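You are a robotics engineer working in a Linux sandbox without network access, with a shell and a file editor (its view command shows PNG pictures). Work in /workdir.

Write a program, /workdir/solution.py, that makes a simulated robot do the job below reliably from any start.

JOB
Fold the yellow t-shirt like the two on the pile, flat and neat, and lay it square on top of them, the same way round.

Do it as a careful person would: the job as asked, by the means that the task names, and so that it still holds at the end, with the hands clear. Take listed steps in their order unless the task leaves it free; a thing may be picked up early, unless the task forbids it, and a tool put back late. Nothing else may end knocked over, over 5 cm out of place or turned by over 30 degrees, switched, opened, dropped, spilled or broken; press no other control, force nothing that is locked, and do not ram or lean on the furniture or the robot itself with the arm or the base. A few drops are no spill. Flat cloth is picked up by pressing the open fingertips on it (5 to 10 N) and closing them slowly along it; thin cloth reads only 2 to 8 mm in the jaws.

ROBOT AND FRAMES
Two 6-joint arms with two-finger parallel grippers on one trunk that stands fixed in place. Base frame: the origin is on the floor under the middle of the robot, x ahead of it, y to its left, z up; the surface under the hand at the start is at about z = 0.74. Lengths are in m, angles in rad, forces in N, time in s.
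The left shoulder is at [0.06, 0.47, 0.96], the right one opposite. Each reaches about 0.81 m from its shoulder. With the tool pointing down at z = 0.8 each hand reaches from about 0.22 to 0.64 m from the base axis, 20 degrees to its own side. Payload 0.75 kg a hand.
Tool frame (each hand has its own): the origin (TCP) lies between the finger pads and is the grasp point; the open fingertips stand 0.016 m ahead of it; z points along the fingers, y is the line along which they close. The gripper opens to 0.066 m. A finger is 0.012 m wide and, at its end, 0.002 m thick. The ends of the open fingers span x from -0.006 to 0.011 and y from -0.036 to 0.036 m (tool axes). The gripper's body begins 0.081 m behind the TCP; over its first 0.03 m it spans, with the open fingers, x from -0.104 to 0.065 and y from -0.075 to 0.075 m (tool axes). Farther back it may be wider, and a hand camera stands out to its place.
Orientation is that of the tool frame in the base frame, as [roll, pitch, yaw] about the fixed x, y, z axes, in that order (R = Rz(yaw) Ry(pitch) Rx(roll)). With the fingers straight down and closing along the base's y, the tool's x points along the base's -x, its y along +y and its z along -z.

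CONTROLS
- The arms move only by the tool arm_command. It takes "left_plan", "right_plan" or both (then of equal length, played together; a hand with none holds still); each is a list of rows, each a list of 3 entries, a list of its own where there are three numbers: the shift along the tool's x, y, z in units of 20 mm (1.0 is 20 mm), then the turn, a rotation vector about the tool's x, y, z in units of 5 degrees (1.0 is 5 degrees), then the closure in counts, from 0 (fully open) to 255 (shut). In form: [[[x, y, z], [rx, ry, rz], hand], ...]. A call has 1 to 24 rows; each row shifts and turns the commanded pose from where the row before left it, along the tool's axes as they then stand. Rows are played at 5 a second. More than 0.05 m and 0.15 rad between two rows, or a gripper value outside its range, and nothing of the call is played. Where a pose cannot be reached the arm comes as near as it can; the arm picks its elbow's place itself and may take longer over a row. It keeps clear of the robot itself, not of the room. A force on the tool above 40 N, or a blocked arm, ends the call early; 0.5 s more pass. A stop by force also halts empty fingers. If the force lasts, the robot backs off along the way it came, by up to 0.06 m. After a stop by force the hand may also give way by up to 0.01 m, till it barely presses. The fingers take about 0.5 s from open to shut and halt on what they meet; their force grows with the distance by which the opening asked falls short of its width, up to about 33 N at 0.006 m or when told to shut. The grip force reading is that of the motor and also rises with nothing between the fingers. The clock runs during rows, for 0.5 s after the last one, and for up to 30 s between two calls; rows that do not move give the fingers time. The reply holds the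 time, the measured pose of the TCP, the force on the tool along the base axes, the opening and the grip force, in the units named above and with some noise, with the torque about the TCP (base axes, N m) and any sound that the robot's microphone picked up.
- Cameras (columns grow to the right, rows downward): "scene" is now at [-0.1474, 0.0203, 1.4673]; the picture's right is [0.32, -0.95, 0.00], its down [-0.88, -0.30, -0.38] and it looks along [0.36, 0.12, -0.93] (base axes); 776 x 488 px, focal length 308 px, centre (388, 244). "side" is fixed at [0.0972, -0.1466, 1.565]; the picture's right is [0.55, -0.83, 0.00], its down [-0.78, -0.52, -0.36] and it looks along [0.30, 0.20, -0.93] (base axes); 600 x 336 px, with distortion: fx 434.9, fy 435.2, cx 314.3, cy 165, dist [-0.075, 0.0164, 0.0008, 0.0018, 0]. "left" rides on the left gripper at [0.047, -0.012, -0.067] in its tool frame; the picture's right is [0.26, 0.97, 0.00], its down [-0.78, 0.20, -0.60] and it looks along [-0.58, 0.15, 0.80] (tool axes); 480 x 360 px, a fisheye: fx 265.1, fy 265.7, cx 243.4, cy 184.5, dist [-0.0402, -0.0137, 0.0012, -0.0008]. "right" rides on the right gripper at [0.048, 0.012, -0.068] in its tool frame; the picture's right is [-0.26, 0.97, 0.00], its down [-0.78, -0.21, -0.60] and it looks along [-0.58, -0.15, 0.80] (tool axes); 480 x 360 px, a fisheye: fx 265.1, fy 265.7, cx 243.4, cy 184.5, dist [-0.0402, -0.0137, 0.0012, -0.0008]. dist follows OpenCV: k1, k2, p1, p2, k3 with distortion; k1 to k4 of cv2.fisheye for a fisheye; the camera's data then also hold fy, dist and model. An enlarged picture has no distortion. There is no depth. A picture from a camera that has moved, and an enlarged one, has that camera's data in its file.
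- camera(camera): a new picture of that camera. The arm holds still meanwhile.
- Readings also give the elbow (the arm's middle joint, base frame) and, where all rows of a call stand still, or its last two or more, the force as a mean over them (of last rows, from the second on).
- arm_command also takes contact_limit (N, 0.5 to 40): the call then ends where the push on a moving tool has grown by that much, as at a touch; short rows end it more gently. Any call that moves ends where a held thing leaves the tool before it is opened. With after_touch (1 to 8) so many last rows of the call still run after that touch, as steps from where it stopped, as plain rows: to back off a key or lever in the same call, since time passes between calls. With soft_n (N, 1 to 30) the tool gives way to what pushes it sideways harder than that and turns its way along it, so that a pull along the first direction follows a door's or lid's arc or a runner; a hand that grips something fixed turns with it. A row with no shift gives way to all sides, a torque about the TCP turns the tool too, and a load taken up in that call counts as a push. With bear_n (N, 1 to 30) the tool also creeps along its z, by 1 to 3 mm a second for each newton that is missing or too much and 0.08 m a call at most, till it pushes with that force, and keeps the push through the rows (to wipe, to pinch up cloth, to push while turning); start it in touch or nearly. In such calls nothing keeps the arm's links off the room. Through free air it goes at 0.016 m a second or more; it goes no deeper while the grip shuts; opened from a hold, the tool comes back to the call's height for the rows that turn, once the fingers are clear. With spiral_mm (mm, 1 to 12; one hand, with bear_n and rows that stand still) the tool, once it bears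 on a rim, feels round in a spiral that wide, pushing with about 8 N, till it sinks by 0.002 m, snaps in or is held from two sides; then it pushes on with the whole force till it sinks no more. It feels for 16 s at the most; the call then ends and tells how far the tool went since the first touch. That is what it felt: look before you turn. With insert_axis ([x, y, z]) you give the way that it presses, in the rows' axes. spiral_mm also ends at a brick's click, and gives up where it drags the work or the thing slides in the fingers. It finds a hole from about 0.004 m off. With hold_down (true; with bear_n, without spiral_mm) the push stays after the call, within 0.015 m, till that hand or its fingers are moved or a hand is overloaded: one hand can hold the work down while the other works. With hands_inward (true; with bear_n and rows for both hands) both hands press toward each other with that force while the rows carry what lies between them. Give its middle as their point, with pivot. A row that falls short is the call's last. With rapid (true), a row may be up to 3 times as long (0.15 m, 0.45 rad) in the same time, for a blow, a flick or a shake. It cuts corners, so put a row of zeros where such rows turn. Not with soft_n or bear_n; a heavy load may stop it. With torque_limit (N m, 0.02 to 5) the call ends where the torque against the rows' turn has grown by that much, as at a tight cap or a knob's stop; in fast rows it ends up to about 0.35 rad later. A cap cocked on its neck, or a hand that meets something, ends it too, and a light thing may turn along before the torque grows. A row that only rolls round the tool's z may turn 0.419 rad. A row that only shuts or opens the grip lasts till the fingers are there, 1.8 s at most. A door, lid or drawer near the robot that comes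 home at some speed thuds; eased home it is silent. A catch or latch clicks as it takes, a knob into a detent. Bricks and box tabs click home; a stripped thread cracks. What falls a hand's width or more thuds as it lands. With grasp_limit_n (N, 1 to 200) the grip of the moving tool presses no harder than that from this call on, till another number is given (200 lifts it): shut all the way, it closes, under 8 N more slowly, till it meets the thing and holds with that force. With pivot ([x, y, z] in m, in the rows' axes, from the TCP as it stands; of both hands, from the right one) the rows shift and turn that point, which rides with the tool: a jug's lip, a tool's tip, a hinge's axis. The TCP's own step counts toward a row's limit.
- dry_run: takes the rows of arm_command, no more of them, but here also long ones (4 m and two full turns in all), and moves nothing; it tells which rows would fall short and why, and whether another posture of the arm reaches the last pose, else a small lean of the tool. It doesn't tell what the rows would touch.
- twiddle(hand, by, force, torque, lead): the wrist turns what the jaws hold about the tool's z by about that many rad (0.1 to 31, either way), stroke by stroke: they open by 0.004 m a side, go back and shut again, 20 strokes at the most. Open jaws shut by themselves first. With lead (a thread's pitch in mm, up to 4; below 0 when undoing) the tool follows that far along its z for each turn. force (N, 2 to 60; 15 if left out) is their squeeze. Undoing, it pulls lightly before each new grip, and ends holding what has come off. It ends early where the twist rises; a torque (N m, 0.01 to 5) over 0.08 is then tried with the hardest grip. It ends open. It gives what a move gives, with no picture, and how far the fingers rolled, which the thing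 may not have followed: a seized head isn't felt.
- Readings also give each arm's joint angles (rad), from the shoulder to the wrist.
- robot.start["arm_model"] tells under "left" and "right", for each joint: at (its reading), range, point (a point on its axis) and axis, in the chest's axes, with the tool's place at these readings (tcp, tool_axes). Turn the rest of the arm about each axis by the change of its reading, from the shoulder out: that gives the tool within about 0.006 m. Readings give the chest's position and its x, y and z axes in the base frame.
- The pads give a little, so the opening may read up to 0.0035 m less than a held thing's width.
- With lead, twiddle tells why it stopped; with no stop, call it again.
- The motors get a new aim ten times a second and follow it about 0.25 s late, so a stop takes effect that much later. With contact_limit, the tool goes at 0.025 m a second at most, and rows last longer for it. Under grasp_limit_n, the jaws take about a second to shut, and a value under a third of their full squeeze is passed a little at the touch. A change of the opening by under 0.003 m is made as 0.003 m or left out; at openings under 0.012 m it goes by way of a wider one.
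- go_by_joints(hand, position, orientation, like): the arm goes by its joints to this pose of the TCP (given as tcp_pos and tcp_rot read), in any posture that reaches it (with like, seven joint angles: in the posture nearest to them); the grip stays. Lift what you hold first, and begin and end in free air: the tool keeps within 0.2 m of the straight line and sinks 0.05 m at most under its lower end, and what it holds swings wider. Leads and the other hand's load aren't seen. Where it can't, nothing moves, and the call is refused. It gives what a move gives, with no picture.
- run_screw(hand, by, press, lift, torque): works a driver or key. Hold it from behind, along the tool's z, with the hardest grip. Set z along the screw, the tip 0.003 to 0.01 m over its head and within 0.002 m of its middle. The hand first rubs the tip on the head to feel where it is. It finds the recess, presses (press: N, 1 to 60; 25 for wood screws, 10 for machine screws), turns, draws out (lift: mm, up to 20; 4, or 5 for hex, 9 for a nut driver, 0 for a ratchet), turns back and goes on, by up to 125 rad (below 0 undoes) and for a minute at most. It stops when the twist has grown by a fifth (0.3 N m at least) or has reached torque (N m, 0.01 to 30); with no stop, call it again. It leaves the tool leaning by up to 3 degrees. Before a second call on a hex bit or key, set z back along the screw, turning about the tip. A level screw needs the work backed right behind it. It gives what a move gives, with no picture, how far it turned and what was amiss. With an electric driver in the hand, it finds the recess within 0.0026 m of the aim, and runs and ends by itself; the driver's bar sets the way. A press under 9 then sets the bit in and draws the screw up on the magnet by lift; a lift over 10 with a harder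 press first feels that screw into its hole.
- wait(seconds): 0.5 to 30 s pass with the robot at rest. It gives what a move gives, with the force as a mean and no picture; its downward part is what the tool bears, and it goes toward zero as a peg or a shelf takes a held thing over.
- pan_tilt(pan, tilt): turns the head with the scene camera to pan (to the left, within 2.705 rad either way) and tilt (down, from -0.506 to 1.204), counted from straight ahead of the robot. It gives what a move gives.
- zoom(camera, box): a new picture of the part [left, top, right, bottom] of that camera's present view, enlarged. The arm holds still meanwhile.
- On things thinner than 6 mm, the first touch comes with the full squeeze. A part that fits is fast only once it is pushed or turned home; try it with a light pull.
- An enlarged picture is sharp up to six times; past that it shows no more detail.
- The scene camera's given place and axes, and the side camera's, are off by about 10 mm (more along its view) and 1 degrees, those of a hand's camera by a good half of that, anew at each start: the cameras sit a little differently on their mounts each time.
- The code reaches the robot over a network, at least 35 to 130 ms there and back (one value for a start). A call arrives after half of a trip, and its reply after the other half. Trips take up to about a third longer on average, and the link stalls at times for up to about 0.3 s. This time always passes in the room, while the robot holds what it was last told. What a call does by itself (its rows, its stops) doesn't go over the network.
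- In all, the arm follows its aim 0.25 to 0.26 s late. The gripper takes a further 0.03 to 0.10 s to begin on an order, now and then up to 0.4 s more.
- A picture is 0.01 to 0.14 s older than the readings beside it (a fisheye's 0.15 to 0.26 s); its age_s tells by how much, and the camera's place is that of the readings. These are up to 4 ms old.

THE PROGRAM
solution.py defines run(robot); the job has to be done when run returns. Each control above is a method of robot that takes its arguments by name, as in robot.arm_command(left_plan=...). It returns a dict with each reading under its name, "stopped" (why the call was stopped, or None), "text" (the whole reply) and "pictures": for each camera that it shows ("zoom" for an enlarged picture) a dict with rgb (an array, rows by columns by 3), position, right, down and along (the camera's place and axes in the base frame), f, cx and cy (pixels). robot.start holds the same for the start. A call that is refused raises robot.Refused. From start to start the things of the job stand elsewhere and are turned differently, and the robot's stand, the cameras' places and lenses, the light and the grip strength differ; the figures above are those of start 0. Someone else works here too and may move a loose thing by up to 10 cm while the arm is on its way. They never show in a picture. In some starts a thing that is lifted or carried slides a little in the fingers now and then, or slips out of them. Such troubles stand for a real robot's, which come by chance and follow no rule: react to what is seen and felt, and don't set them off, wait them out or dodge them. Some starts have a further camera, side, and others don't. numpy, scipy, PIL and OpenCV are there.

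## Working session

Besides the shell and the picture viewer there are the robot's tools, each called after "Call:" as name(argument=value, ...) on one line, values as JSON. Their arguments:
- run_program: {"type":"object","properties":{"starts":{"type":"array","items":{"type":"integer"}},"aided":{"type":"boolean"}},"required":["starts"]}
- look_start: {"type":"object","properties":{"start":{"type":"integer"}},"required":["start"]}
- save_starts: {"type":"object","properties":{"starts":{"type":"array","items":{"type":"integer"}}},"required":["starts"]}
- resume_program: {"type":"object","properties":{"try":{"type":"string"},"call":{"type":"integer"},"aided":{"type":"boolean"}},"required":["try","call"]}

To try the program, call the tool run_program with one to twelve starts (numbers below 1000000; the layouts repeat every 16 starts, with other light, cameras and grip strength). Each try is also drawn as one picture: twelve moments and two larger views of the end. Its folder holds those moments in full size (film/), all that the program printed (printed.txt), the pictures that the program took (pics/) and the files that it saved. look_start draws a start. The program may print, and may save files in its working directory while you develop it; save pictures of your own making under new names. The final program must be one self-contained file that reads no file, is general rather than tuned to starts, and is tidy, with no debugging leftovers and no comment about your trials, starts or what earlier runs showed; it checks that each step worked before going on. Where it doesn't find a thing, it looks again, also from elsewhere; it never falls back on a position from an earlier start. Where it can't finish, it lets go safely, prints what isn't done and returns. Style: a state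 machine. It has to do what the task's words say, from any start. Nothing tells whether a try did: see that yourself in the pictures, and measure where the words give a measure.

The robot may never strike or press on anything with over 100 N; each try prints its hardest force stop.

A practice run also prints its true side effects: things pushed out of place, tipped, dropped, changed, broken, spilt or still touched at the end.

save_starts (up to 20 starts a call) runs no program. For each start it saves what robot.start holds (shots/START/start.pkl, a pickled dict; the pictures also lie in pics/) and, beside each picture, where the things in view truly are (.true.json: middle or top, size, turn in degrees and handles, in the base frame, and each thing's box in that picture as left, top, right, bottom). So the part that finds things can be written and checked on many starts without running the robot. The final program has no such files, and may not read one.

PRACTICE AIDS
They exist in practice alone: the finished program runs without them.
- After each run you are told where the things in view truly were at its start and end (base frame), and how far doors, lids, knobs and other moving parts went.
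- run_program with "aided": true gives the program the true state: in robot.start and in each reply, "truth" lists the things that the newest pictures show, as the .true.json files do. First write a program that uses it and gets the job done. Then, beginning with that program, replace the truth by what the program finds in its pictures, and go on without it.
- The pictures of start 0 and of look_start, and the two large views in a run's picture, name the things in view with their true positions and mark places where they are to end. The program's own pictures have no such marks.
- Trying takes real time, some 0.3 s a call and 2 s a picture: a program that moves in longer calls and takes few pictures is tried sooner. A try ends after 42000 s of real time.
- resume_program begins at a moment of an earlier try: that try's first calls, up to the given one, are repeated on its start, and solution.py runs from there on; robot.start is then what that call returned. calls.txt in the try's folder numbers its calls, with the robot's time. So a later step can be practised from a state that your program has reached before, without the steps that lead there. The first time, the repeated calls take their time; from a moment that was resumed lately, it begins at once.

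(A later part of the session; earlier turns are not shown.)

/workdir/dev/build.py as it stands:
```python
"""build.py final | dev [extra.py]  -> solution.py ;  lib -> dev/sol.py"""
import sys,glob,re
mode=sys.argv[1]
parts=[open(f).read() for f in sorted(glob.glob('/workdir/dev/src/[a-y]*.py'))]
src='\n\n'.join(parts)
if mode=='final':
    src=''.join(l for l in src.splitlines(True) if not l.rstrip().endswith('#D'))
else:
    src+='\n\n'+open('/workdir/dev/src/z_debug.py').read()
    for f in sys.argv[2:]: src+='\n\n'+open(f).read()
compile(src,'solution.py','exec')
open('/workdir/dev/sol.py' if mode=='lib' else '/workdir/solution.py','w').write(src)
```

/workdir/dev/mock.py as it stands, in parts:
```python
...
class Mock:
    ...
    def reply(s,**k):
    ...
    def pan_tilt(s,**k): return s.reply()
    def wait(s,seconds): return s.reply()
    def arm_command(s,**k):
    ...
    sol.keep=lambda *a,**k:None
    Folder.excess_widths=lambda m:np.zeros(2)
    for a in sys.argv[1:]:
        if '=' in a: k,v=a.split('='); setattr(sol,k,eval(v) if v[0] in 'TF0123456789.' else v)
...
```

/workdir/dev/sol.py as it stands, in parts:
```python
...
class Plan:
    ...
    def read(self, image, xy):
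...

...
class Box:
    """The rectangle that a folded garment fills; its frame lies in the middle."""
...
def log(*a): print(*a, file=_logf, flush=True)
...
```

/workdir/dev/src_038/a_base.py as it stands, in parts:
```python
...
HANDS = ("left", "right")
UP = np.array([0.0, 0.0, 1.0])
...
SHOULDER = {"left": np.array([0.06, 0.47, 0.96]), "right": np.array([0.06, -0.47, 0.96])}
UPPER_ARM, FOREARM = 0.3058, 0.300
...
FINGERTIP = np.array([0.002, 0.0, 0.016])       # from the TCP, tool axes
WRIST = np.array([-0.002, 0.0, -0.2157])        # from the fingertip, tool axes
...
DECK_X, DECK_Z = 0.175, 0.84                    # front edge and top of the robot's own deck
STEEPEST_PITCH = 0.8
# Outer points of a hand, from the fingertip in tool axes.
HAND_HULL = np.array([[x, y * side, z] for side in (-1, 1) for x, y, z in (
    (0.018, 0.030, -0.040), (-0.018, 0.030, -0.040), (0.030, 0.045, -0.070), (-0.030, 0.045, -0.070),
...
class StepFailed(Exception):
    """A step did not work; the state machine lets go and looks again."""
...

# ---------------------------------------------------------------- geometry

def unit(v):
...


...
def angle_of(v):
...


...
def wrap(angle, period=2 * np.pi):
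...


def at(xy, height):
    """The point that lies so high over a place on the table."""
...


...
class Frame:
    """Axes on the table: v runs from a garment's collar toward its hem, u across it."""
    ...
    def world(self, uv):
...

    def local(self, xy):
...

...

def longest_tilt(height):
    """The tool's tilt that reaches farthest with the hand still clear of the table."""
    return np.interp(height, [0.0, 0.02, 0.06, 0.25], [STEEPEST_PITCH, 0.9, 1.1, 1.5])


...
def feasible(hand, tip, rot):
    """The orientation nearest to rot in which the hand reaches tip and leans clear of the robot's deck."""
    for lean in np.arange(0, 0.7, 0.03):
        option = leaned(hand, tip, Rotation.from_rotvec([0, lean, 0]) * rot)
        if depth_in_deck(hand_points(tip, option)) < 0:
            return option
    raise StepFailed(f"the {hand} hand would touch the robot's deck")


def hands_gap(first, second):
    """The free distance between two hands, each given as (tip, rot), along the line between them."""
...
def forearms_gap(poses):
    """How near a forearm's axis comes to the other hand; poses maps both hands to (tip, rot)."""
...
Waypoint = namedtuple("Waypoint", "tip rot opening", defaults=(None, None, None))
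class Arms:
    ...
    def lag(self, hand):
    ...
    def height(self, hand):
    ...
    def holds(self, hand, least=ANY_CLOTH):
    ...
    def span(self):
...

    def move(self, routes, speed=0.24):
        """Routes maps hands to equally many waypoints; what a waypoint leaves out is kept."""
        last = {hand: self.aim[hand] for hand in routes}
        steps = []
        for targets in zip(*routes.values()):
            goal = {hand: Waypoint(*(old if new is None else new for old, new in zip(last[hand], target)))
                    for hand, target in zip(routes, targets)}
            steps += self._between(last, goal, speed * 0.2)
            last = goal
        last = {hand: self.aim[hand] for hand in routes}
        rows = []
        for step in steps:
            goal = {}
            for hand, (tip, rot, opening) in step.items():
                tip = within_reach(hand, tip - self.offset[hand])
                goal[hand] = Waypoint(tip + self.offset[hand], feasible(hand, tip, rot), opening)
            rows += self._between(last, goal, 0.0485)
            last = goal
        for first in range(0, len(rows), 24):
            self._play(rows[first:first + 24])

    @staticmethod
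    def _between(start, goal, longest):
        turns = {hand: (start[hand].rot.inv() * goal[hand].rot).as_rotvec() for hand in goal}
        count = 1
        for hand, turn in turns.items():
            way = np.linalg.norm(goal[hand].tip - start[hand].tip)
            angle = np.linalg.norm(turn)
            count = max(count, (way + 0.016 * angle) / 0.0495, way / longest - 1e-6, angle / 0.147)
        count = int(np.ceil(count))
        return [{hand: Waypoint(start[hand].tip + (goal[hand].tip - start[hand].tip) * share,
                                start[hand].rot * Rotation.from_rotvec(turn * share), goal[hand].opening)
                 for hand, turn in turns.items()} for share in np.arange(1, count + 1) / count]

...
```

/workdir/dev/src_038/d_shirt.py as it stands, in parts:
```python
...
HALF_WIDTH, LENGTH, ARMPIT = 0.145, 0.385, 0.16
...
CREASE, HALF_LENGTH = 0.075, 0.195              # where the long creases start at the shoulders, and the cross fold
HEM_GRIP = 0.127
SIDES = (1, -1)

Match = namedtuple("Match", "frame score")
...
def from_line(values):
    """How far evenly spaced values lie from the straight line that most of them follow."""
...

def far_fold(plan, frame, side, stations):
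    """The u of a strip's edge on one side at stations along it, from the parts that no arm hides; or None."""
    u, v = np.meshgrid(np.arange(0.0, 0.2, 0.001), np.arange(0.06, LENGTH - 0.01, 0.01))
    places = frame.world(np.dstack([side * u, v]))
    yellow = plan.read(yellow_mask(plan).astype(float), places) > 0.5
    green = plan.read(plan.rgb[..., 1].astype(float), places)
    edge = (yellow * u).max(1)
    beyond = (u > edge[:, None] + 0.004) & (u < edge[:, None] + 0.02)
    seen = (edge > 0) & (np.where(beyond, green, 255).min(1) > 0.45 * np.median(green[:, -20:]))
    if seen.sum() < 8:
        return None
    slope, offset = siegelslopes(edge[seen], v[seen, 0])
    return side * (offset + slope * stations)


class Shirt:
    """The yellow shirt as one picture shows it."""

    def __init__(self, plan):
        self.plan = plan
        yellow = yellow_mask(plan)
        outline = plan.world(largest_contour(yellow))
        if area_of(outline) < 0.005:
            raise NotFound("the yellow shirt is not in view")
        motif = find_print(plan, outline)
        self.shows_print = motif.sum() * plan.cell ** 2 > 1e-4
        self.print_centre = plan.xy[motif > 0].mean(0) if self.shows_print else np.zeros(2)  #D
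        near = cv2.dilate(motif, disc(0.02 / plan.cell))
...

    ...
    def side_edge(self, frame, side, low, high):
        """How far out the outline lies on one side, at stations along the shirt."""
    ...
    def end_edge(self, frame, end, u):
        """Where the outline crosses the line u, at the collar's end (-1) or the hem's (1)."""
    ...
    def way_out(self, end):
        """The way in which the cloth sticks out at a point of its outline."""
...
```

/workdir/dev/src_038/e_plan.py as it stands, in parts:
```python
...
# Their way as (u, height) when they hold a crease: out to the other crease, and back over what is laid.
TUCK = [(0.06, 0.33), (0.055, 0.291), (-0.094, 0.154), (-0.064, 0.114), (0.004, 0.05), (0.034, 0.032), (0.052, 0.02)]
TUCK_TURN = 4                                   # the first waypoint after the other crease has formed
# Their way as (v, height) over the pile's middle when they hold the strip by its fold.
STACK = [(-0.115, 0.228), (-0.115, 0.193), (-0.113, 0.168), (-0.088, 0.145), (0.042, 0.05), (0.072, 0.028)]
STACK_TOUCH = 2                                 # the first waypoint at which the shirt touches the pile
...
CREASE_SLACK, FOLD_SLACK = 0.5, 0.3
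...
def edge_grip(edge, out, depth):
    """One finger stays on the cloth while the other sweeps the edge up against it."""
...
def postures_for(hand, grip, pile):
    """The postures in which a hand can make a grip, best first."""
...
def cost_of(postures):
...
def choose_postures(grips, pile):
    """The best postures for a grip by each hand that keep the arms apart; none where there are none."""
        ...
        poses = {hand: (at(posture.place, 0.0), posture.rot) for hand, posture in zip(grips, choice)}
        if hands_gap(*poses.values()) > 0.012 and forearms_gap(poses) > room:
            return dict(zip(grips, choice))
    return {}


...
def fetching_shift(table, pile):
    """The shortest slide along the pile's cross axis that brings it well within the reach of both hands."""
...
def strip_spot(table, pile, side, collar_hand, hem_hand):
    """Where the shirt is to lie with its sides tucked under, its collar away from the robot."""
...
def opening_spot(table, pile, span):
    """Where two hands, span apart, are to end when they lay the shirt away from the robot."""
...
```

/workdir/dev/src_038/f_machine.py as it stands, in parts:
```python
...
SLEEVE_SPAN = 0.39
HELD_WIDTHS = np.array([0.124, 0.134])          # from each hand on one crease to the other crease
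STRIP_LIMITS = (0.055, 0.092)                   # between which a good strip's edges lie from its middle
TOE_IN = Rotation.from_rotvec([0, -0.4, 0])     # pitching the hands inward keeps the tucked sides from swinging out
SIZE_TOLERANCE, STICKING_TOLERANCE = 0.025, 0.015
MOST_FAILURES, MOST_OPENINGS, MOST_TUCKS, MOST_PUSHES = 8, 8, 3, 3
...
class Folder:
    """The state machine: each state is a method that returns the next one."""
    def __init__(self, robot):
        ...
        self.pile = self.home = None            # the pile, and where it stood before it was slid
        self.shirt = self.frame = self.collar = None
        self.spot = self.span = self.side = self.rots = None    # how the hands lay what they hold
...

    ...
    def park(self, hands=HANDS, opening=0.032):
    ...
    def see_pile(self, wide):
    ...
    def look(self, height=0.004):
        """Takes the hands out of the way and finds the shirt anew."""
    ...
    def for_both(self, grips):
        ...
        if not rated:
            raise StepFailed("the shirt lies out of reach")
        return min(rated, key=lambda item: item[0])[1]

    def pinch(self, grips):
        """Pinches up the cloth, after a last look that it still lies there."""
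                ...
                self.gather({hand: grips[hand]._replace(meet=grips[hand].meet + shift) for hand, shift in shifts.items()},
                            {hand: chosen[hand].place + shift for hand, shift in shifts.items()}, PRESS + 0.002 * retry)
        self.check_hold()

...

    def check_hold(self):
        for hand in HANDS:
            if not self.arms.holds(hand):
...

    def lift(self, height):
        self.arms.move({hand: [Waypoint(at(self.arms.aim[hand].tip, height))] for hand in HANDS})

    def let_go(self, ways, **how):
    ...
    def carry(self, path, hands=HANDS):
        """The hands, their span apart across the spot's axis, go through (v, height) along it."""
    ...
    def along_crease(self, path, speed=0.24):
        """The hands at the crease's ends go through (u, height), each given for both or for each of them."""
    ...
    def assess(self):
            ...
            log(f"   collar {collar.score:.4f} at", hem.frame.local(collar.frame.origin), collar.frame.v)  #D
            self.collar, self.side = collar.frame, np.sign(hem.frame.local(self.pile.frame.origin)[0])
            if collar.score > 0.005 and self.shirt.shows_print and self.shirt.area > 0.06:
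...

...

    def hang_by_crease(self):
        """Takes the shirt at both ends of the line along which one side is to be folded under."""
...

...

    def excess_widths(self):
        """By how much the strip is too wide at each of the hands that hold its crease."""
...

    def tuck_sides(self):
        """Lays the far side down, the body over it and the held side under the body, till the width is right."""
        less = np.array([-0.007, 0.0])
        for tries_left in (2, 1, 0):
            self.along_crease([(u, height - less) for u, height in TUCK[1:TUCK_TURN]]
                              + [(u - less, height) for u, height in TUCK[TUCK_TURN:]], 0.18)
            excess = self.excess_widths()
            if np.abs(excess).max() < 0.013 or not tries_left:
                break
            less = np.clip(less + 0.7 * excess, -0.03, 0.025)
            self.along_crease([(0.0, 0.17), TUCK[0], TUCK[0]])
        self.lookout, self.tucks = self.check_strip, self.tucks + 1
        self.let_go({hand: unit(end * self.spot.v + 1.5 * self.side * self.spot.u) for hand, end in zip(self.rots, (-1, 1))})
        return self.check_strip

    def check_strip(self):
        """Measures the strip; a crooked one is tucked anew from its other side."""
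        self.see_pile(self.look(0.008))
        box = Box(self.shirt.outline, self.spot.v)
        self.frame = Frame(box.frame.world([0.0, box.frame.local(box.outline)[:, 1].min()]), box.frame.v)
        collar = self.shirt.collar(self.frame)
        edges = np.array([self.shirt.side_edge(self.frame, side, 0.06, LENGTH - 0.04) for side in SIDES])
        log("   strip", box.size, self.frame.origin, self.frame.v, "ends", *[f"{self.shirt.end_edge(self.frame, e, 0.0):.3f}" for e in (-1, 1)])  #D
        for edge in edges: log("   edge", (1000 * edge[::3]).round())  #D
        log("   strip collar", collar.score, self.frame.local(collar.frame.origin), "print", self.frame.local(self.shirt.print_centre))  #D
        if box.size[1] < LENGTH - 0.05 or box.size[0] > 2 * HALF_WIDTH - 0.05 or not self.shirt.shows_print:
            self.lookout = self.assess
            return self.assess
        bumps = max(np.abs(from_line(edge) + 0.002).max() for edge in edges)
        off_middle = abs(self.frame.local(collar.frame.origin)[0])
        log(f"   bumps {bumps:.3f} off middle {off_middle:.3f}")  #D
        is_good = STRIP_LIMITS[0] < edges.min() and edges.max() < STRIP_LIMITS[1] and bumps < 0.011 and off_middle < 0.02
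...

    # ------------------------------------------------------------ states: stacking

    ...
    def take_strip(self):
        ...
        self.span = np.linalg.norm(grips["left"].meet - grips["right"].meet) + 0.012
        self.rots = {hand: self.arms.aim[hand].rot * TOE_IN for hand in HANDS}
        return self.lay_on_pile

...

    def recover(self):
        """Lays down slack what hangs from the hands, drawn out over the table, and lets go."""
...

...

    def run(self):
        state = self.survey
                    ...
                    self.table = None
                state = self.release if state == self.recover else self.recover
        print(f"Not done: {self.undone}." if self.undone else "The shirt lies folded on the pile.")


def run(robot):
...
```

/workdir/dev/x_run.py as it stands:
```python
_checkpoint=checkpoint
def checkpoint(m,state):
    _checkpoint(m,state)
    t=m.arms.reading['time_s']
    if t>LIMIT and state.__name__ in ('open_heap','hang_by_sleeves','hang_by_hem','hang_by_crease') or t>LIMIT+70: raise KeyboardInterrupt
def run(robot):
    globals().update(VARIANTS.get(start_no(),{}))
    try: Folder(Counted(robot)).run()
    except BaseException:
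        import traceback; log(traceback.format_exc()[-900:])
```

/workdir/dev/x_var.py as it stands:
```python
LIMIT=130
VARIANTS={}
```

```bash
cd /workdir; python3 - <<'E'
import re
def sub(f,a,b,n=1):
    s=open(f).read(); assert s.count(a)>=1,(f,a); assert n==0 or s.count(a)==n,(f,a,s.count(a)); open(f,'w').write(s.replace(a,b))
A='dev/src/a_base.py'; D='dev/src/d_shirt.py'; P='dev/src/e_plan.py'; M='dev/src/f_machine.py'
sub(A,"np.arange(0, 0.7, 0.03)","np.arange(0, 1.1, 0.03)")
sub(A,'''def longest_tilt(height):''','''def elbow_bend(hand, tip, rot):
    way = np.linalg.norm(tip + rot.apply(WRIST) - SHOULDER[hand])
    return 2 * np.arccos(min(way / (UPPER_ARM + FOREARM), 1.0))


def longest_tilt(height):''')
sub(A,'''            rows += self._between(last, goal, 0.0485)
''','''            bending = max(abs(elbow_bend(hand, *goal[hand][:2]) - elbow_bend(hand, *last[hand][:2])) for hand in goal)
            rows += self._between(last, goal, 0.0485, bending / FASTEST_BEND)
''')
sub(A,"def _between(start, goal, longest):","def _between(start, goal, longest, fewest=1):")
sub(A,"        count = 1\n","        count = max(fewest, 1)\n")
sub(A,"STEEPEST_PITCH = 0.8\n","STEEPEST_PITCH = 0.8\nFASTEST_BEND = 0.22                             # of an elbow in one row; faster, the shoulder lags and the hand dips\n")
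sub(A,'''    def move(self, routes, speed=0.24):''','''    def restate_aim(self, hand):
        """Tells a hand its aim outright: rows only add to the robot's own aim, which a stop may have shifted."""
        tip, rot, _ = self.aim[hand]
        self.reading = self.robot.go_by_joints(
            hand=hand, position=(tip - self.offset[hand] - rot.apply(FINGERTIP)).tolist(),
            orientation=rot.as_euler("xyz").tolist(), like=self.reading[f"{hand}_joint angles"])
        log("   restated", hand, self.lag(hand), self.reading["stopped"])  #D

    def move(self, routes, speed=0.24):''')
s=open(D).read(); i=s.index("def far_fold"); j=s.index("class Shirt"); open(D,'w').write(s[:i]+s[j:])
sub(D,'''        self.print_centre = plan.xy[motif > 0].mean(0) if self.shows_print else np.zeros(2)  #D''','''        self.print_centre = plan.xy[motif > 0].mean(0) if self.shows_print else np.zeros(2)''')
sub(P,"TUCK = [(0.06, 0.33), (0.055, 0.291), (-0.094, 0.154), (-0.064, 0.114), (0.004, 0.05), (0.034, 0.032), (0.052, 0.02)]",
      "TUCK = [(0.06, 0.33), (0.055, 0.297), (-0.094, 0.16), (-0.064, 0.12), (0.01, 0.05), (0.04, 0.032), (0.058, 0.02)]")
sub(P,"TUCK_TURN = 4                                   # the first waypoint after the other crease has formed\n",
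"""TUCK_TURN = 4                                   # the first waypoint after the other crease has formed
TUCK_EXTRA = np.array([0.005, 0.0])             # how much more cloth lies between the creases at the collar and the hem
""")
sub(P,"(0.072, 0.028)]","(0.067, 0.028)]")
s=open(M).read(); i=s.index("    def excess_widths"); j=s.index("    # ------------------------------------------------------------ states: stacking")
s=s[:i]+'''    def tuck_sides(self):
        """Lays the far side down, the body over it, and the held side under the body."""
        self.along_crease([(u, height + TUCK_EXTRA) for u, height in TUCK[1:TUCK_TURN]]
                          + [(u + TUCK_EXTRA, height) for u, height in TUCK[TUCK_TURN:]], 0.18)
        self.lookout, self.tucks = self.check_strip, self.tucks + 1
        self.let_go({hand: unit(end * self.spot.v + 1.5 * self.side * self.spot.u) for hand, end in zip(self.rots, (-1, 1))})
        return self.check_strip

    def check_strip(self):
        """Measures the strip; a crooked one is tucked anew."""
        self.see_pile(self.look(0.008))
        box = Box(self.shirt.outline, self.spot.v)
        self.frame = Frame(box.frame.world([0.0, box.frame.local(box.outline)[:, 1].min()]), box.frame.v)
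        self.width, length = box.size
        edges = np.array([self.shirt.side_edge(self.frame, side, 0.06, LENGTH - 0.04) for side in SIDES])
        log("   strip", box.size, self.frame.origin, self.frame.v, "ends", *[f"{self.shirt.end_edge(self.frame, e, 0.0):.3f}" for e in (-1, 1)])  #D
        for edge in edges: log("   edge", (1000 * edge[::3]).round())  #D
        collar = self.shirt.collar(self.frame); log("   strip collar", collar.score, self.frame.local(collar.frame.origin), "print", self.frame.local(self.shirt.print_centre))  #D
        if length < LENGTH - 0.05 or self.width > 2 * HALF_WIDTH - 0.05 or not self.shirt.shows_print:
            self.lookout = self.assess
            return self.assess
        bumps = max(from_line(edge).max() for edge in edges)
        off_middle = abs(self.frame.local(self.shirt.print_centre)[0] - PRINT_OFFSET)
        log(f"   bumps {bumps:.3f} off middle {off_middle:.3f}")  #D
        is_good = STRIP_WIDTHS[0] < self.width < STRIP_WIDTHS[1] and bumps < 0.012 and off_middle < 0.02
        is_good = is_good and self.tucks >= globals().get("FORCE_TUCKS", 0)  #D
        if not is_good and self.tucks < MOST_TUCKS:
            return self.hang_by_edge
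        return self.fetch_pile if fetching_shift(self.table, self.pile).any() else self.take_strip

'''+s[j:]
open(M,'w').write(s)
sub(M,'''HELD_WIDTHS = np.array([0.124, 0.134])          # from each hand on one crease to the other crease
STRIP_LIMITS = (0.055, 0.092)                   # between which a good strip's edges lie from its middle
TOE_IN = Rotation.from_rotvec([0, -0.4, 0])     # pitching the hands inward keeps the tucked sides from swinging out
''','''STRIP_WIDTHS = (0.14, 0.175)                    # between which a good strip's width lies
# How far the hands pitch inward for a strip's width: that keeps its tucked sides from swinging out.
TOE_IN = ((0.147, 0.17), (0.15, 0.6))
''')
sub(M,"self.rots = {hand: self.arms.aim[hand].rot * TOE_IN for hand in HANDS}","""toe_in = Rotation.from_rotvec([0.0, -np.interp(self.width, *TOE_IN), 0.0])
        self.rots = {hand: self.arms.aim[hand].rot * toe_in for hand in HANDS}""")
sub(M,"self.shirt = self.frame = self.collar = None","self.shirt = self.frame = self.collar = self.width = None")
sub(D,"HEM_GRIP = 0.127\n","HEM_GRIP = 0.127\nPRINT_OFFSET = -0.004                           # the u of the print's middle\n")
E
sed -n '/def crease_grips/,/def stretch_crease/p' dev/src/f_machine.py | head -3; grep -h "strip collar" runs/038_*/log.txt runs/032_*/log.txt | sed 's/strip collar 0.[0-9]*//' | uniq | tr '\n' ';' | sed 's/  */ /g'
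```

```text
    def crease_grips(self, side, collar_hand, hem_hand):
        grips = {}
        for hand, frame, end, station in ((collar_hand, self.collar, -1, 0.06), (hem_hand, self.frame, 1, LENGTH - 0.04)):
 [0.011 0.005] print [-0.009 0.108]; [0.008 0.004] print [-0.009 0.108]; [0.017 0.002] print [0.007 0.104]; [0.015 0. ] print [-0.004 0.094]; [-0.003 0. ] print [-0.01 0.095]; [-0.004 0.001] print [-0.01 0.095]; [0.021 0.006] print [0.002 0.109]; [0.023 0.006] print [0.009 0.115]; [0.036 0.009] print [0.018 0.12 ]; [0.039 0.01 ] print [0.018 0.12 ]; [-0.013 0.002] print [-0.01 0.106]; [0.014 0.002] print [-0.002 0.092]; [0.016 0.004] print [-0.003 0.103]; [-0.016 0.004] print [-0.006 0.094]; [0.006 0.006] print [-0.006 0.094]; [-0.014 0.005] print [-0.008 0.097]; [0.02 0.001] print [0. 0.1]; [0.02 0.003] print [0.013 0.109]; [0.027 0.007] print [0.021 0.114]; [-0.004 0.006] print [-0.006 0.095]; [0.008 0.002] print [-0.004 0.095]; [-0.01 0.004] print [-0.014 0.1 ]; [-0. 0.004] print [-0.007 0.099]; [-0.022 0.013] print [-0.022 0.078]; [-0.022 0.013] print [-0.022 0.08 ]; [-0.003 0.001] print [-0.012 0.093]; [-0.003 0.007] print [-0.005 0.112]; [-0.009 0.006] print [-0.006 0.091]; [-0.01 0.006] print [-0.006 0.091]; [0.049 0. ] print [0.001 0.103]; [0.029 0.02 ] print [0.001 0.103]; [0.006 0.002] print [-0.005 0.096]; [0.02 0.009] print [-0.007 0.096]; [0.018 0.008] print [-0.007 0.096]; [0.017 0.006] print [0.002 0.1 ]; [0.016 0.005] print [0.002 0.099]; [-0.009 0.008] print [-0.013 0.107]; [-0.013 0.01 ] print [-0.011 0.106];
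```

```bash
cd /workdir; python3 - <<'E'
def sub(f,a,b,n=1):
    s=open(f).read(); assert s.count(a)>=1,(f,a); assert n==0 or s.count(a)==n,(f,a,s.count(a)); open(f,'w').write(s.replace(a,b))
A='dev/src/a_base.py'; D='dev/src/d_shirt.py'; P='dev/src/e_plan.py'; M='dev/src/f_machine.py'
sub(A,'''# ---------------------------------------------------------------- geometry''','''class OutOfReach(StepFailed):
    """The hands cannot both take the shirt; the state machine draws it nearer with one of them."""


# ---------------------------------------------------------------- geometry''')
sub(M,'raise StepFailed("the shirt lies out of reach")','raise OutOfReach("the shirt lies out of reach")',2)
sub(P,"        if hands_gap(*poses.values()) > 0.012 and forearms_gap(poses) > room:","        if len(poses) == 1 or hands_gap(*poses.values()) > 0.012 and forearms_gap(poses) > room:")
sub(M,'''PRESS + 0.002 * retry)
        self.check_hold()''','''PRESS + 0.002 * retry)
        self.check_hold(grips)''')
sub(M,'''    def check_hold(self):
        for hand in HANDS:''','''    def check_hold(self, hands=HANDS):
        for hand in hands:''')
sub(M,'''    def lift(self, height):
        self.arms.move({hand: [Waypoint(at(self.arms.aim[hand].tip, height))] for hand in HANDS})''','''    def lift(self, height, hands=HANDS):
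        self.arms.move({hand: [Waypoint(at(self.arms.aim[hand].tip, height))] for hand in hands})''')
s=open(M).read(); i=s.index("    def hang_by_crease"); j=s.index("    def stretch_crease")
s=s[:i]+'''    def edge_grips(self, side, collar_hand, hem_hand):
        frame, grips = self.frame, {}
        for hand, end in ((collar_hand, -1), (hem_hand, 1)):
            v = self.shirt.end_edge(frame, end, side * 0.06) - end * 0.023
            edge = frame.world([side * self.shirt.side_edge(frame, side, v, v)[0], v])
            grips[hand] = edge_grip(edge, side * frame.u, 0.012)._replace(slack=CREASE_SLACK)
        return grips

    def take_crease(self, grips_for):
        """Pinches a long crease, on the pile's side if it can; tells whether there was a way to do so."""
        options = []
        for side, hands in itertools.product(SIDES, (HANDS, HANDS[::-1])):
            grips = grips_for(side, *hands)
            postures = choose_postures(grips, self.pile)
            if postures and (grips["left"].meet - grips["right"].meet)[1] > -0.1:
                spot, cost = strip_spot(self.table, self.pile, side, *hands)
                log("   option", side, hands[0], f"{cost_of(postures.values()):.2f} {cost:.2f}", spot.origin, spot.v)  #D
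                away = side * self.frame.local(self.pile.frame.origin)[0] < 0
                if spot.v @ self.frame.v > 0:
                    options.append((cost_of(postures.values()) + 10 * cost + 3 * away, side, grips, spot))
        if options:
            _, self.side, grips, self.spot = min(options, key=lambda option: option[0])
            self.pinch(grips)
            turn = Rotation.from_rotvec(UP * wrap(angle_of(self.spot.v) - angle_of(self.frame.v)))
            self.rots = {hand: turn * self.arms.aim[hand].rot for hand in grips}
        return bool(options)

    def hang_by_crease(self):
        """Takes the shirt at both ends of the line along which one side is to be folded under."""
        return self.stretch_crease if self.take_crease(self.crease_grips) else self.choose_opening

    def hang_by_edge(self):
        """Takes a crooked strip at both ends of one long edge; where it cannot, the strip stays as it is."""
        if self.take_crease(self.edge_grips):
            return self.stretch_crease
        self.tucks = MOST_TUCKS
        return self.check_strip

'''+s[j:]
i=s.index("    def recover(self)"); j=s.index("    def run(self)")
s=s[:i]+'''    def draw_in(self):
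        """Lifts the shirt with one hand, by an end that this hand reaches well."""
        options = []
        for end, hand in itertools.product(self.shirt.outline[::8], HANDS):
            grip = edge_grip(end, self.shirt.way_out(end), 0.022)
            for posture in postures_for(hand, grip, self.pile)[:1]:
                options.append((posture.cost - 15 * np.linalg.norm(end - self.shirt.centre), hand, grip))
        if not options:
            self.undone = "the shirt lies beyond the reach of both hands"
            return self.finish
        _, hand, grip = min(options, key=lambda option: option[0])
        self.lookout = self.assess
        self.pinch({hand: grip})
        self.lift(0.15, [hand])
        return self.recover

    def recover(self):
        """Lays down slack what hangs from the hands, drawn out over the table; one hand, unless they stand abreast."""
        hanging = [hand for hand in HANDS if self.arms.holds(hand) and self.arms.height(hand) > 0.1]
        if not hanging or not self.pile:
            return self.release
        self.spot = opening_spot(self.table, self.pile, SLEEVE_SPAN)
        ahead, abreast, _ = self.arms.aim["left"].tip - self.arms.aim["right"].tip
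        if len(hanging) == 2 and abreast > abs(ahead):
            self.span = self.arms.span() - 0.04
            self.carry([(-0.27, 0.32), (-0.22, 0.2), (-0.06, 0.025)])
        else:
            holder = max(hanging, key=lambda hand: self.arms.aim[hand].tip[0])
            self.park(set(HANDS) - {holder})
            for self.span, place in ((-0.15, (-0.1, 0.36)), (SLEEVE_SPAN, (-0.06, 0.025))):
                self.carry([place], [holder])
        return self.release

    def release(self):
        """Opens both hands, takes them away, and looks again unless too much has failed."""
        self.arms.move({hand: [Waypoint(None, None, 0.032), Waypoint(self.arms.aim[hand].tip + [0.0, 0.025 * side, 0.03])]
                        for hand, side in zip(HANDS, SIDES)})
        self.park()
        for hand in HANDS:
            self.arms.restate_aim(hand)
        if self.failures >= MOST_FAILURES:
            return self.finish
        return self.lookout if self.table is not None else self.survey

'''+s[j:]
open(M,'w').write(s)
sub(M,"self.collar, self.side = collar.frame, np.sign(hem.frame.local(self.pile.frame.origin)[0])","self.collar = collar.frame")
sub(M,'''                state = self.release if state == self.recover else self.recover
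''','''                if isinstance(failure, OutOfReach) and self.failures < MOST_FAILURES:
                    state = self.draw_in
                else:
                    state = self.release if state == self.recover else self.recover
''')
s=open('dev/mock.py').read()
s=s.replace("    Folder.excess_widths=lambda m:np.zeros(2)\n","").replace("    def wait(s,seconds)","    def go_by_joints(s,**k): return s.reply()\n    def wait(s,seconds)")
open('dev/mock.py','w').write(s)
E
python3 dev/build.py lib dev/x_par.py; time python3 dev/mock.py 0 1 2 3 4 5 6 7 8 9 10 11 12 13 14 15
```

```text
The shirt lies folded on the pile.
0 t=89 reach 0.0002 gap 0.007 lay_op assess hang_b stretc tuck_s check_ take_s lay_on check_ finish {} [0.65 0.11] [-1.  0.]
  shift [-0.031  0.111]
The shirt lies folded on the pile.
1 t=112 reach 0.0001 gap 0.007 lay_op assess hang_b stretc tuck_s check_ fetch_ check_ take_s lay_on check_ finish return finish {('pile', 'return_pile', 'right'): np.float64(0.012)} [0.65 0.11] [-1.  0.]
The shirt lies folded on the pile.
2 t=94 reach 0.0000 gap 0.003 lay_op assess hang_b stretc tuck_s check_ take_s lay_on check_ finish {} [0.67 0.13] [-1.  0.]
The shirt lies folded on the pile.
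3 t=89 reach 0.0001 gap 0.007 lay_op assess hang_b stretc tuck_s check_ take_s lay_on check_ finish {} [0.65 0.11] [-1.  0.]
The shirt lies folded on the pile.
4 t=88 reach 0.0000 gap 0.007 lay_op assess hang_b stretc tuck_s check_ take_s lay_on check_ finish {('pile', 'open_heap', 'right'): np.float64(0.004)} [0.65 0.11] [-1.  0.]
  shift [0.001 0.055]
The shirt lies folded on the pile.
5 t=111 reach 0.0000 gap 0.007 lay_op assess hang_b stretc tuck_s check_ fetch_ check_ take_s lay_on check_ finish return finish {('pile', 'return_pile', 'right'): np.float64(0.012)} [0.65 0.11] [-1.  0.]
The shirt lies folded on the pile.
6 t=89 reach 0.0001 gap 0.007 lay_op assess hang_b stretc tuck_s check_ take_s lay_on check_ finish {} [0.65 0.11] [-1.  0.]
  shift [0.021 0.269]
The shirt lies folded on the pile.
7 t=119 reach 0.0000 gap 0.008 lay_op assess hang_b stretc tuck_s check_ fetch_ check_ take_s lay_on check_ finish return finish {('pile', 'return_pile', 'right'): np.float64(0.01)} [ 0.64 -0.03] [-0.91  0.42]
The shirt lies folded on the pile.
8 t=90 reach 0.0000 gap 0.007 lay_op assess hang_b stretc tuck_s check_ take_s lay_on check_ finish {} [0.65 0.11] [-1.  0.]
The shirt lies folded on the pile.
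9 t=89 reach 0.0000 gap 0.007 lay_op assess hang_b stretc tuck_s check_ take_s lay_on check_ finish {('pile', 'open_heap', 'right'): np.float64(0.004)} [0.65 0.11] [-1.  0.]
open_heap failed: the shirt lies out of reach
10 t=20 reach 0.0482 gap 0.081 recove {} [0. 0.] [1. 0.]
  shift [0.014 0.063]
The shirt lies folded on the pile.
11 t=110 reach 0.0001 gap 0.007 lay_op assess hang_b stretc tuck_s check_ fetch_ check_ take_s lay_on check_ finish return finish {('pile', 'return_pile', 'right'): np.float64(0.012)} [0.65 0.11] [-1.  0.]
  shift [-0.01   0.064]
The shirt lies folded on the pile.
12 t=111 reach 0.0000 gap 0.007 lay_op assess hang_b stretc tuck_s check_ fetch_ check_ take_s lay_on check_ finish return finish {('pile', 'return_pile', 'right'): np.float64(0.012)} [0.65 0.11] [-1.  0.]
The shirt lies folded on the pile.
13 t=88 reach 0.0001 gap 0.007 lay_op assess hang_b stretc tuck_s check_ take_s lay_on check_ finish {} [0.65 0.11] [-1.  0.]
The shirt lies folded on the pile.
14 t=90 reach 0.0000 gap 0.007 lay_op assess hang_b stretc tuck_s check_ take_s lay_on check_ finish {('pile', 'open_heap', 'right'): np.float64(0.013)} [0.65 0.11] [-1.  0.]
The shirt lies folded on the pile.
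15 t=89 reach 0.0001 gap 0.007 lay_op assess hang_b stretc tuck_s check_ take_s lay_on check_ finish {('pile', 'open_heap', 'right'): np.float64(0.004)} [0.65 0.12] [-1.  0.]
real	0m47.624s
user	0m52.933s
sys	0m1.269s
```

```bash
cd /workdir; sed -i 's/^VARIANTS=.*/VARIANTS={115:dict(FORCE_TUCKS=2),118:dict(FORCE_TUCKS=2)}/' dev/x_var.py; python3 dev/build.py dev dev/x_par.py dev/x_var.py dev/x_run.py; cp -r dev/src dev/src_039
```

```text
(no output)
```

Call:
run_program(starts=[111,112,113,114,115,116,117,118,119,120,121,122], aided=true)

```text
start 111: the program ran to its end; ended at 88 s after 63 calls; force stops 0; side effects: none; picture: runs/039_start111/film.png
truly, at the start (base frame, m): yellow t-shirt middle [0.399, 0.098, 0.763], its own corners (two of the hem, then the upper outer ends) [[0.309, 0.112, 0.742], [0.353, 0.031, 0.755], [0.419, -0.005, 0.752], [0.404, 0.205, 0.741]], the middle of its top edge [0.487, 0.027, 0.755], 24% lying open; folded blue t-shirt middle [0.439, -0.136, 0.77], turned -84.0 degrees; folded red t-shirt middle [0.444, -0.128, 0.75], turned -86.0 degrees
truly, at the end (base frame, m): yellow t-shirt middle [0.418, -0.16, 0.794], its own corners (two of the hem, then the upper outer ends) [[0.473, -0.117, 0.787], [0.484, -0.208, 0.793], [0.483, -0.119, 0.786], [0.458, -0.161, 0.786]], the middle of its top edge [0.526, -0.144, 0.776], 31% lying open
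The shirt lies folded on the pile.

start 112: the program ran to its end; ended at 141 s after 97 calls; force stops 2, the hardest at 47 N; side effects: none; picture: runs/039_start112/film.png
truly, at the start (base frame, m): yellow t-shirt middle [0.369, -0.062, 0.763], its own corners (two of the hem, then the upper outer ends) [[0.282, -0.093, 0.742], [0.359, -0.142, 0.755], [0.434, -0.143, 0.752], [0.322, 0.035, 0.741]], the middle of its top edge [0.479, -0.083, 0.755], 24% lying open; folded blue t-shirt middle [0.355, -0.246, 0.77], turned -97.0 degrees; folded red t-shirt middle [0.36, -0.241, 0.75], turned -100.0 degrees
truly, at the end (base frame, m): yellow t-shirt middle [0.542, 0.124, 0.755], its own corners (two of the hem, then the upper outer ends) [[0.496, 0.322, 0.748], [0.45, 0.143, 0.75], [0.495, -0.119, 0.751], [0.599, 0.284, 0.741]], the middle of its top edge [0.567, 0.055, 0.742], 34% lying open; folded blue t-shirt middle [0.355, -0.246, 0.77], turned -97.0 degrees; folded red t-shirt middle [0.36, -0.241, 0.75], turned -100.0 degrees
open_heap failed: the shirt lies out of reach
open_heap failed: the shirt lies out of reach

start 113: the program ran to its end; ended at 138 s after 107 calls; force stops 0; side effects: child pile was pushed out of place; picture: runs/039_start113/film.png
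truly, at the start (base frame, m): yellow t-shirt middle [0.421, -0.038, 0.763], its own corners (two of the hem, then the upper outer ends) [[0.33, -0.032, 0.742], [0.38, -0.108, 0.755], [0.449, -0.139, 0.752], [0.416, 0.069, 0.741]], the middle of its top edge [0.514, -0.102, 0.755], 23% lying open; folded blue t-shirt middle [0.505, -0.319, 0.77], turned -74.0 degrees; folded red t-shirt middle [0.509, -0.309, 0.75], turned -77.0 degrees
truly, at the end (base frame, m): yellow t-shirt middle [0.451, 0.074, 0.77], its own corners (two of the hem, then the upper outer ends) [[0.468, 0.163, 0.742], [0.407, 0.035, 0.741], [0.472, 0.083, 0.741], [0.459, 0.109, 0.744]], the middle of its top edge [0.508, 0.049, 0.75], 22% lying open
lay_on_pile failed: a hand fell short of its way
recover failed: a hand fell short of its way
release failed: a hand fell short of its way
open_heap failed: a hand fell short of its way
open_heap failed: a hand fell short of its way
open_heap failed: a hand fell short of its way

start 114: the program ran to its end; ended at 95 s after 66 calls; force stops 0; side effects: none; picture: runs/039_start114/film.png
truly, at the start (base frame, m): yellow t-shirt middle [0.468, 0.116, 0.763], its own corners (two of the hem, then the upper outer ends) [[0.377, 0.11, 0.742], [0.437, 0.041, 0.755], [0.509, 0.02, 0.752], [0.449, 0.222, 0.741]], the middle of its top edge [0.568, 0.066, 0.755], 24% lying open; folded blue t-shirt middle [0.538, -0.18, 0.77], turned -74.0 degrees; folded red t-shirt middle [0.541, -0.17, 0.75], turned -77.0 degrees
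truly, at the end (base frame, m): yellow t-shirt middle [0.513, -0.182, 0.798], its own corners (two of the hem, then the upper outer ends) [[0.569, -0.132, 0.785], [0.578, -0.234, 0.791], [0.535, -0.176, 0.805], [0.548, -0.15, 0.789]], the middle of its top edge [0.616, -0.169, 0.782], 29% lying open
The shirt lies folded on the pile.

start 115: the program ran to its end; ended at 117 s after 78 calls; force stops 0; side effects: none; picture: runs/039_start115/film.png
truly, at the start (base frame, m): yellow t-shirt middle [0.335, 0.007, 0.763], its own corners (two of the hem, then the upper outer ends) [[0.244, 0.0, 0.742], [0.305, -0.068, 0.755], [0.377, -0.089, 0.752], [0.315, 0.112, 0.741]], the middle of its top edge [0.436, -0.042, 0.755], 24% lying open; folded blue t-shirt middle [0.345, -0.295, 0.77], turned -80.0 degrees; folded red t-shirt middle [0.349, -0.286, 0.75], turned -83.0 degrees
truly, at the end (base frame, m): yellow t-shirt middle [0.328, -0.27, 0.8], its own corners (two of the hem, then the upper outer ends) [[0.395, -0.24, 0.79], [0.389, -0.269, 0.792], [0.352, -0.244, 0.815], [0.365, -0.249, 0.796]], the middle of its top edge [0.434, -0.239, 0.781], 25% lying open; folded blue t-shirt middle [0.345, -0.295, 0.77], turned -80.0 degrees; folded red t-shirt middle [0.349, -0.286, 0.75], turned -83.0 degrees
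Not done: the folded shirt does not lie square on the pile.

start 116: the program ran to its end; ended at 83 s after 62 calls; force stops 0; side effects: none; picture: runs/039_start116/film.png
truly, at the start (base frame, m): yellow t-shirt middle [0.391, -0.001, 0.763], its own corners (two of the hem, then the upper outer ends) [[0.3, -0.007, 0.742], [0.36, -0.076, 0.755], [0.432, -0.097, 0.752], [0.372, 0.105, 0.741]], the middle of its top edge [0.491, -0.052, 0.755], 24% lying open; folded blue t-shirt middle [0.399, -0.245, 0.77], turned -92.0 degrees; folded red t-shirt middle [0.404, -0.24, 0.75], turned -95.0 degrees
truly, at the end (base frame, m): yellow t-shirt middle [0.39, -0.24, 0.796], its own corners (two of the hem, then the upper outer ends) [[0.47, -0.217, 0.787], [0.45, -0.285, 0.793], [0.448, -0.218, 0.803], [0.431, -0.242, 0.792]], the middle of its top edge [0.487, -0.234, 0.782], 28% lying open; folded blue t-shirt middle [0.399, -0.245, 0.77], turned -92.0 degrees; folded red t-shirt middle [0.404, -0.24, 0.75], turned -95.0 degrees
The shirt lies folded on the pile.

start 117: the program ran to its end; ended at 105 s after 76 calls; force stops 0; side effects: none; picture: runs/039_start117/film.png
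truly, at the start (base frame, m): yellow t-shirt middle [0.442, 0.005, 0.763], its own corners (two of the hem, then the upper outer ends) [[0.364, -0.043, 0.742], [0.45, -0.075, 0.755], [0.523, -0.06, 0.751], [0.375, 0.089, 0.741]], the middle of its top edge [0.554, 0.009, 0.755], 24% lying open; folded blue t-shirt middle [0.397, -0.277, 0.77], turned -92.0 degrees; folded red t-shirt middle [0.403, -0.272, 0.75], turned -94.0 degrees
truly, at the end (base frame, m): yellow t-shirt middle [0.396, -0.291, 0.796], its own corners (two of the hem, then the upper outer ends) [[0.462, -0.261, 0.786], [0.45, -0.336, 0.794], [0.46, -0.29, 0.789], [0.422, -0.312, 0.787]], the middle of its top edge [0.496, -0.285, 0.782], 29% lying open; folded blue t-shirt middle [0.401, -0.282, 0.77], turned -89.0 degrees; folded red t-shirt middle [0.408, -0.282, 0.75], turned -89.0 degrees
The shirt lies folded on the pile.

start 118: the program ran to its end; ended at 119 s after 81 calls; force stops 0; side effects: none; picture: runs/039_start118/film.png
truly, at the start (base frame, m): yellow t-shirt middle [0.414, 0.078, 0.763], its own corners (two of the hem, then the upper outer ends) [[0.341, 0.023, 0.742], [0.429, -0.002, 0.755], [0.501, 0.02, 0.751], [0.341, 0.156, 0.741]], the middle of its top edge [0.526, 0.091, 0.755], 24% lying open; folded blue t-shirt middle [0.403, -0.187, 0.77], turned -103.0 degrees; folded red t-shirt middle [0.407, -0.183, 0.75], turned -106.0 degrees
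truly, at the end (base frame, m): yellow t-shirt middle [0.389, -0.186, 0.795], its own corners (two of the hem, then the upper outer ends) [[0.46, -0.097, 0.775], [0.432, -0.221, 0.796], [0.461, -0.146, 0.79], [0.427, -0.173, 0.788]], the middle of its top edge [0.5, -0.197, 0.782], 30% lying open; folded blue t-shirt middle [0.402, -0.189, 0.77], turned -104.0 degrees
lay_on_pile failed: a hand fell short of its way
The shirt lies folded on the pile.

start 119: the program ran to its end; ended at 112 s after 75 calls; force stops 0; side effects: none; picture: runs/039_start119/film.png
truly, at the start (base frame, m): yellow t-shirt middle [0.396, -0.179, 0.763], its own corners (two of the hem, then the upper outer ends) [[0.31, -0.211, 0.742], [0.388, -0.259, 0.755], [0.463, -0.259, 0.752], [0.348, -0.083, 0.741]], the middle of its top edge [0.507, -0.198, 0.755], 24% lying open; folded blue t-shirt middle [0.415, -0.45, 0.77], turned -96.0 degrees; folded red t-shirt middle [0.42, -0.445, 0.75], turned -99.0 degrees
truly, at the end (base frame, m): yellow t-shirt middle [0.435, -0.451, 0.795], its own corners (two of the hem, then the upper outer ends) [[0.495, -0.4, 0.783], [0.462, -0.513, 0.801], [0.509, -0.411, 0.788], [0.484, -0.47, 0.782]], the middle of its top edge [0.544, -0.458, 0.78], 29% lying open; folded blue t-shirt middle [0.441, -0.459, 0.77], turned -91.0 degrees; folded red t-shirt middle [0.445, -0.459, 0.75], turned -93.0 degrees
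The shirt lies folded on the pile.

start 120: the program ran to its end; ended at 87 s after 63 calls; force stops 0; side effects: none; picture: runs/039_start120/film.png
truly, at the start (base frame, m): yellow t-shirt middle [0.36, 0.118, 0.763], its own corners (two of the hem, then the upper outer ends) [[0.277, 0.079, 0.742], [0.359, 0.038, 0.755], [0.434, 0.045, 0.752], [0.302, 0.209, 0.741]], the middle of its top edge [0.472, 0.11, 0.755], 24% lying open; folded blue t-shirt middle [0.418, -0.145, 0.77], turned -108.0 degrees; folded red t-shirt middle [0.422, -0.142, 0.75], turned -111.0 degrees
truly, at the end (base frame, m): yellow t-shirt middle [0.414, -0.141, 0.798], its own corners (two of the hem, then the upper outer ends) [[0.484, -0.142, 0.785], [0.455, -0.217, 0.786], [0.448, -0.116, 0.804], [0.454, -0.174, 0.788]], the middle of its top edge [0.514, -0.181, 0.782], 25% lying open
The shirt lies folded on the pile.

start 121: the program ran to its end; ended at 88 s after 62 calls; force stops 0; side effects: none; picture: runs/039_start121/film.png
truly, at the start (base frame, m): yellow t-shirt middle [0.379, -0.071, 0.763], its own corners (two of the hem, then the upper outer ends) [[0.293, -0.102, 0.742], [0.37, -0.151, 0.755], [0.445, -0.151, 0.752], [0.331, 0.025, 0.741]], the middle of its top edge [0.49, -0.091, 0.755], 24% lying open; folded blue t-shirt middle [0.375, -0.293, 0.77], turned -79.0 degrees; folded red t-shirt middle [0.379, -0.283, 0.75], turned -81.0 degrees
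truly, at the end (base frame, m): yellow t-shirt middle [0.363, -0.29, 0.796], its own corners (two of the hem, then the upper outer ends) [[0.451, -0.256, 0.79], [0.439, -0.348, 0.802], [0.367, -0.25, 0.795], [0.381, -0.304, 0.788]], the middle of its top edge [0.46, -0.265, 0.792], 26% lying open; folded blue t-shirt middle [0.375, -0.293, 0.77], turned -79.0 degrees; folded red t-shirt middle [0.379, -0.283, 0.75], turned -81.0 degrees
The shirt lies folded on the pile.

start 122: the program ran to its end; ended at 149 s after 103 calls; force stops 1, the hardest at 40 N; side effects: none; picture: runs/039_start122/film.png
truly, at the start (base frame, m): yellow t-shirt middle [0.506, -0.108, 0.763], its own corners (two of the hem, then the upper outer ends) [[0.456, -0.032, 0.742], [0.426, -0.118, 0.755], [0.444, -0.191, 0.751], [0.589, -0.039, 0.741]], the middle of its top edge [0.513, -0.22, 0.755], 24% lying open; folded blue t-shirt middle [0.356, -0.332, 0.77], turned -130.0 degrees; folded red t-shirt middle [0.365, -0.331, 0.75], turned -133.0 degrees
truly, at the end (base frame, m): yellow t-shirt middle [0.464, -0.029, 0.724], its own corners (two of the hem, then the upper outer ends) [[0.524, 0.135, 0.631], [0.388, -0.019, 0.586], [0.411, -0.085, 0.741], [0.61, 0.023, 0.741]], the middle of its top edge [0.531, -0.177, 0.748], 50% lying open; folded blue t-shirt middle [0.356, -0.332, 0.77], turned -130.0 degrees; folded red t-shirt middle [0.365, -0.331, 0.75], turned -133.0 degrees
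open_heap failed: the right hand holds no cloth
open_heap failed: the right hand holds no cloth
open_heap failed: the shirt lies out of reach
draw_in failed: the left hand holds no cloth
open_heap failed: the right hand holds no cloth
```

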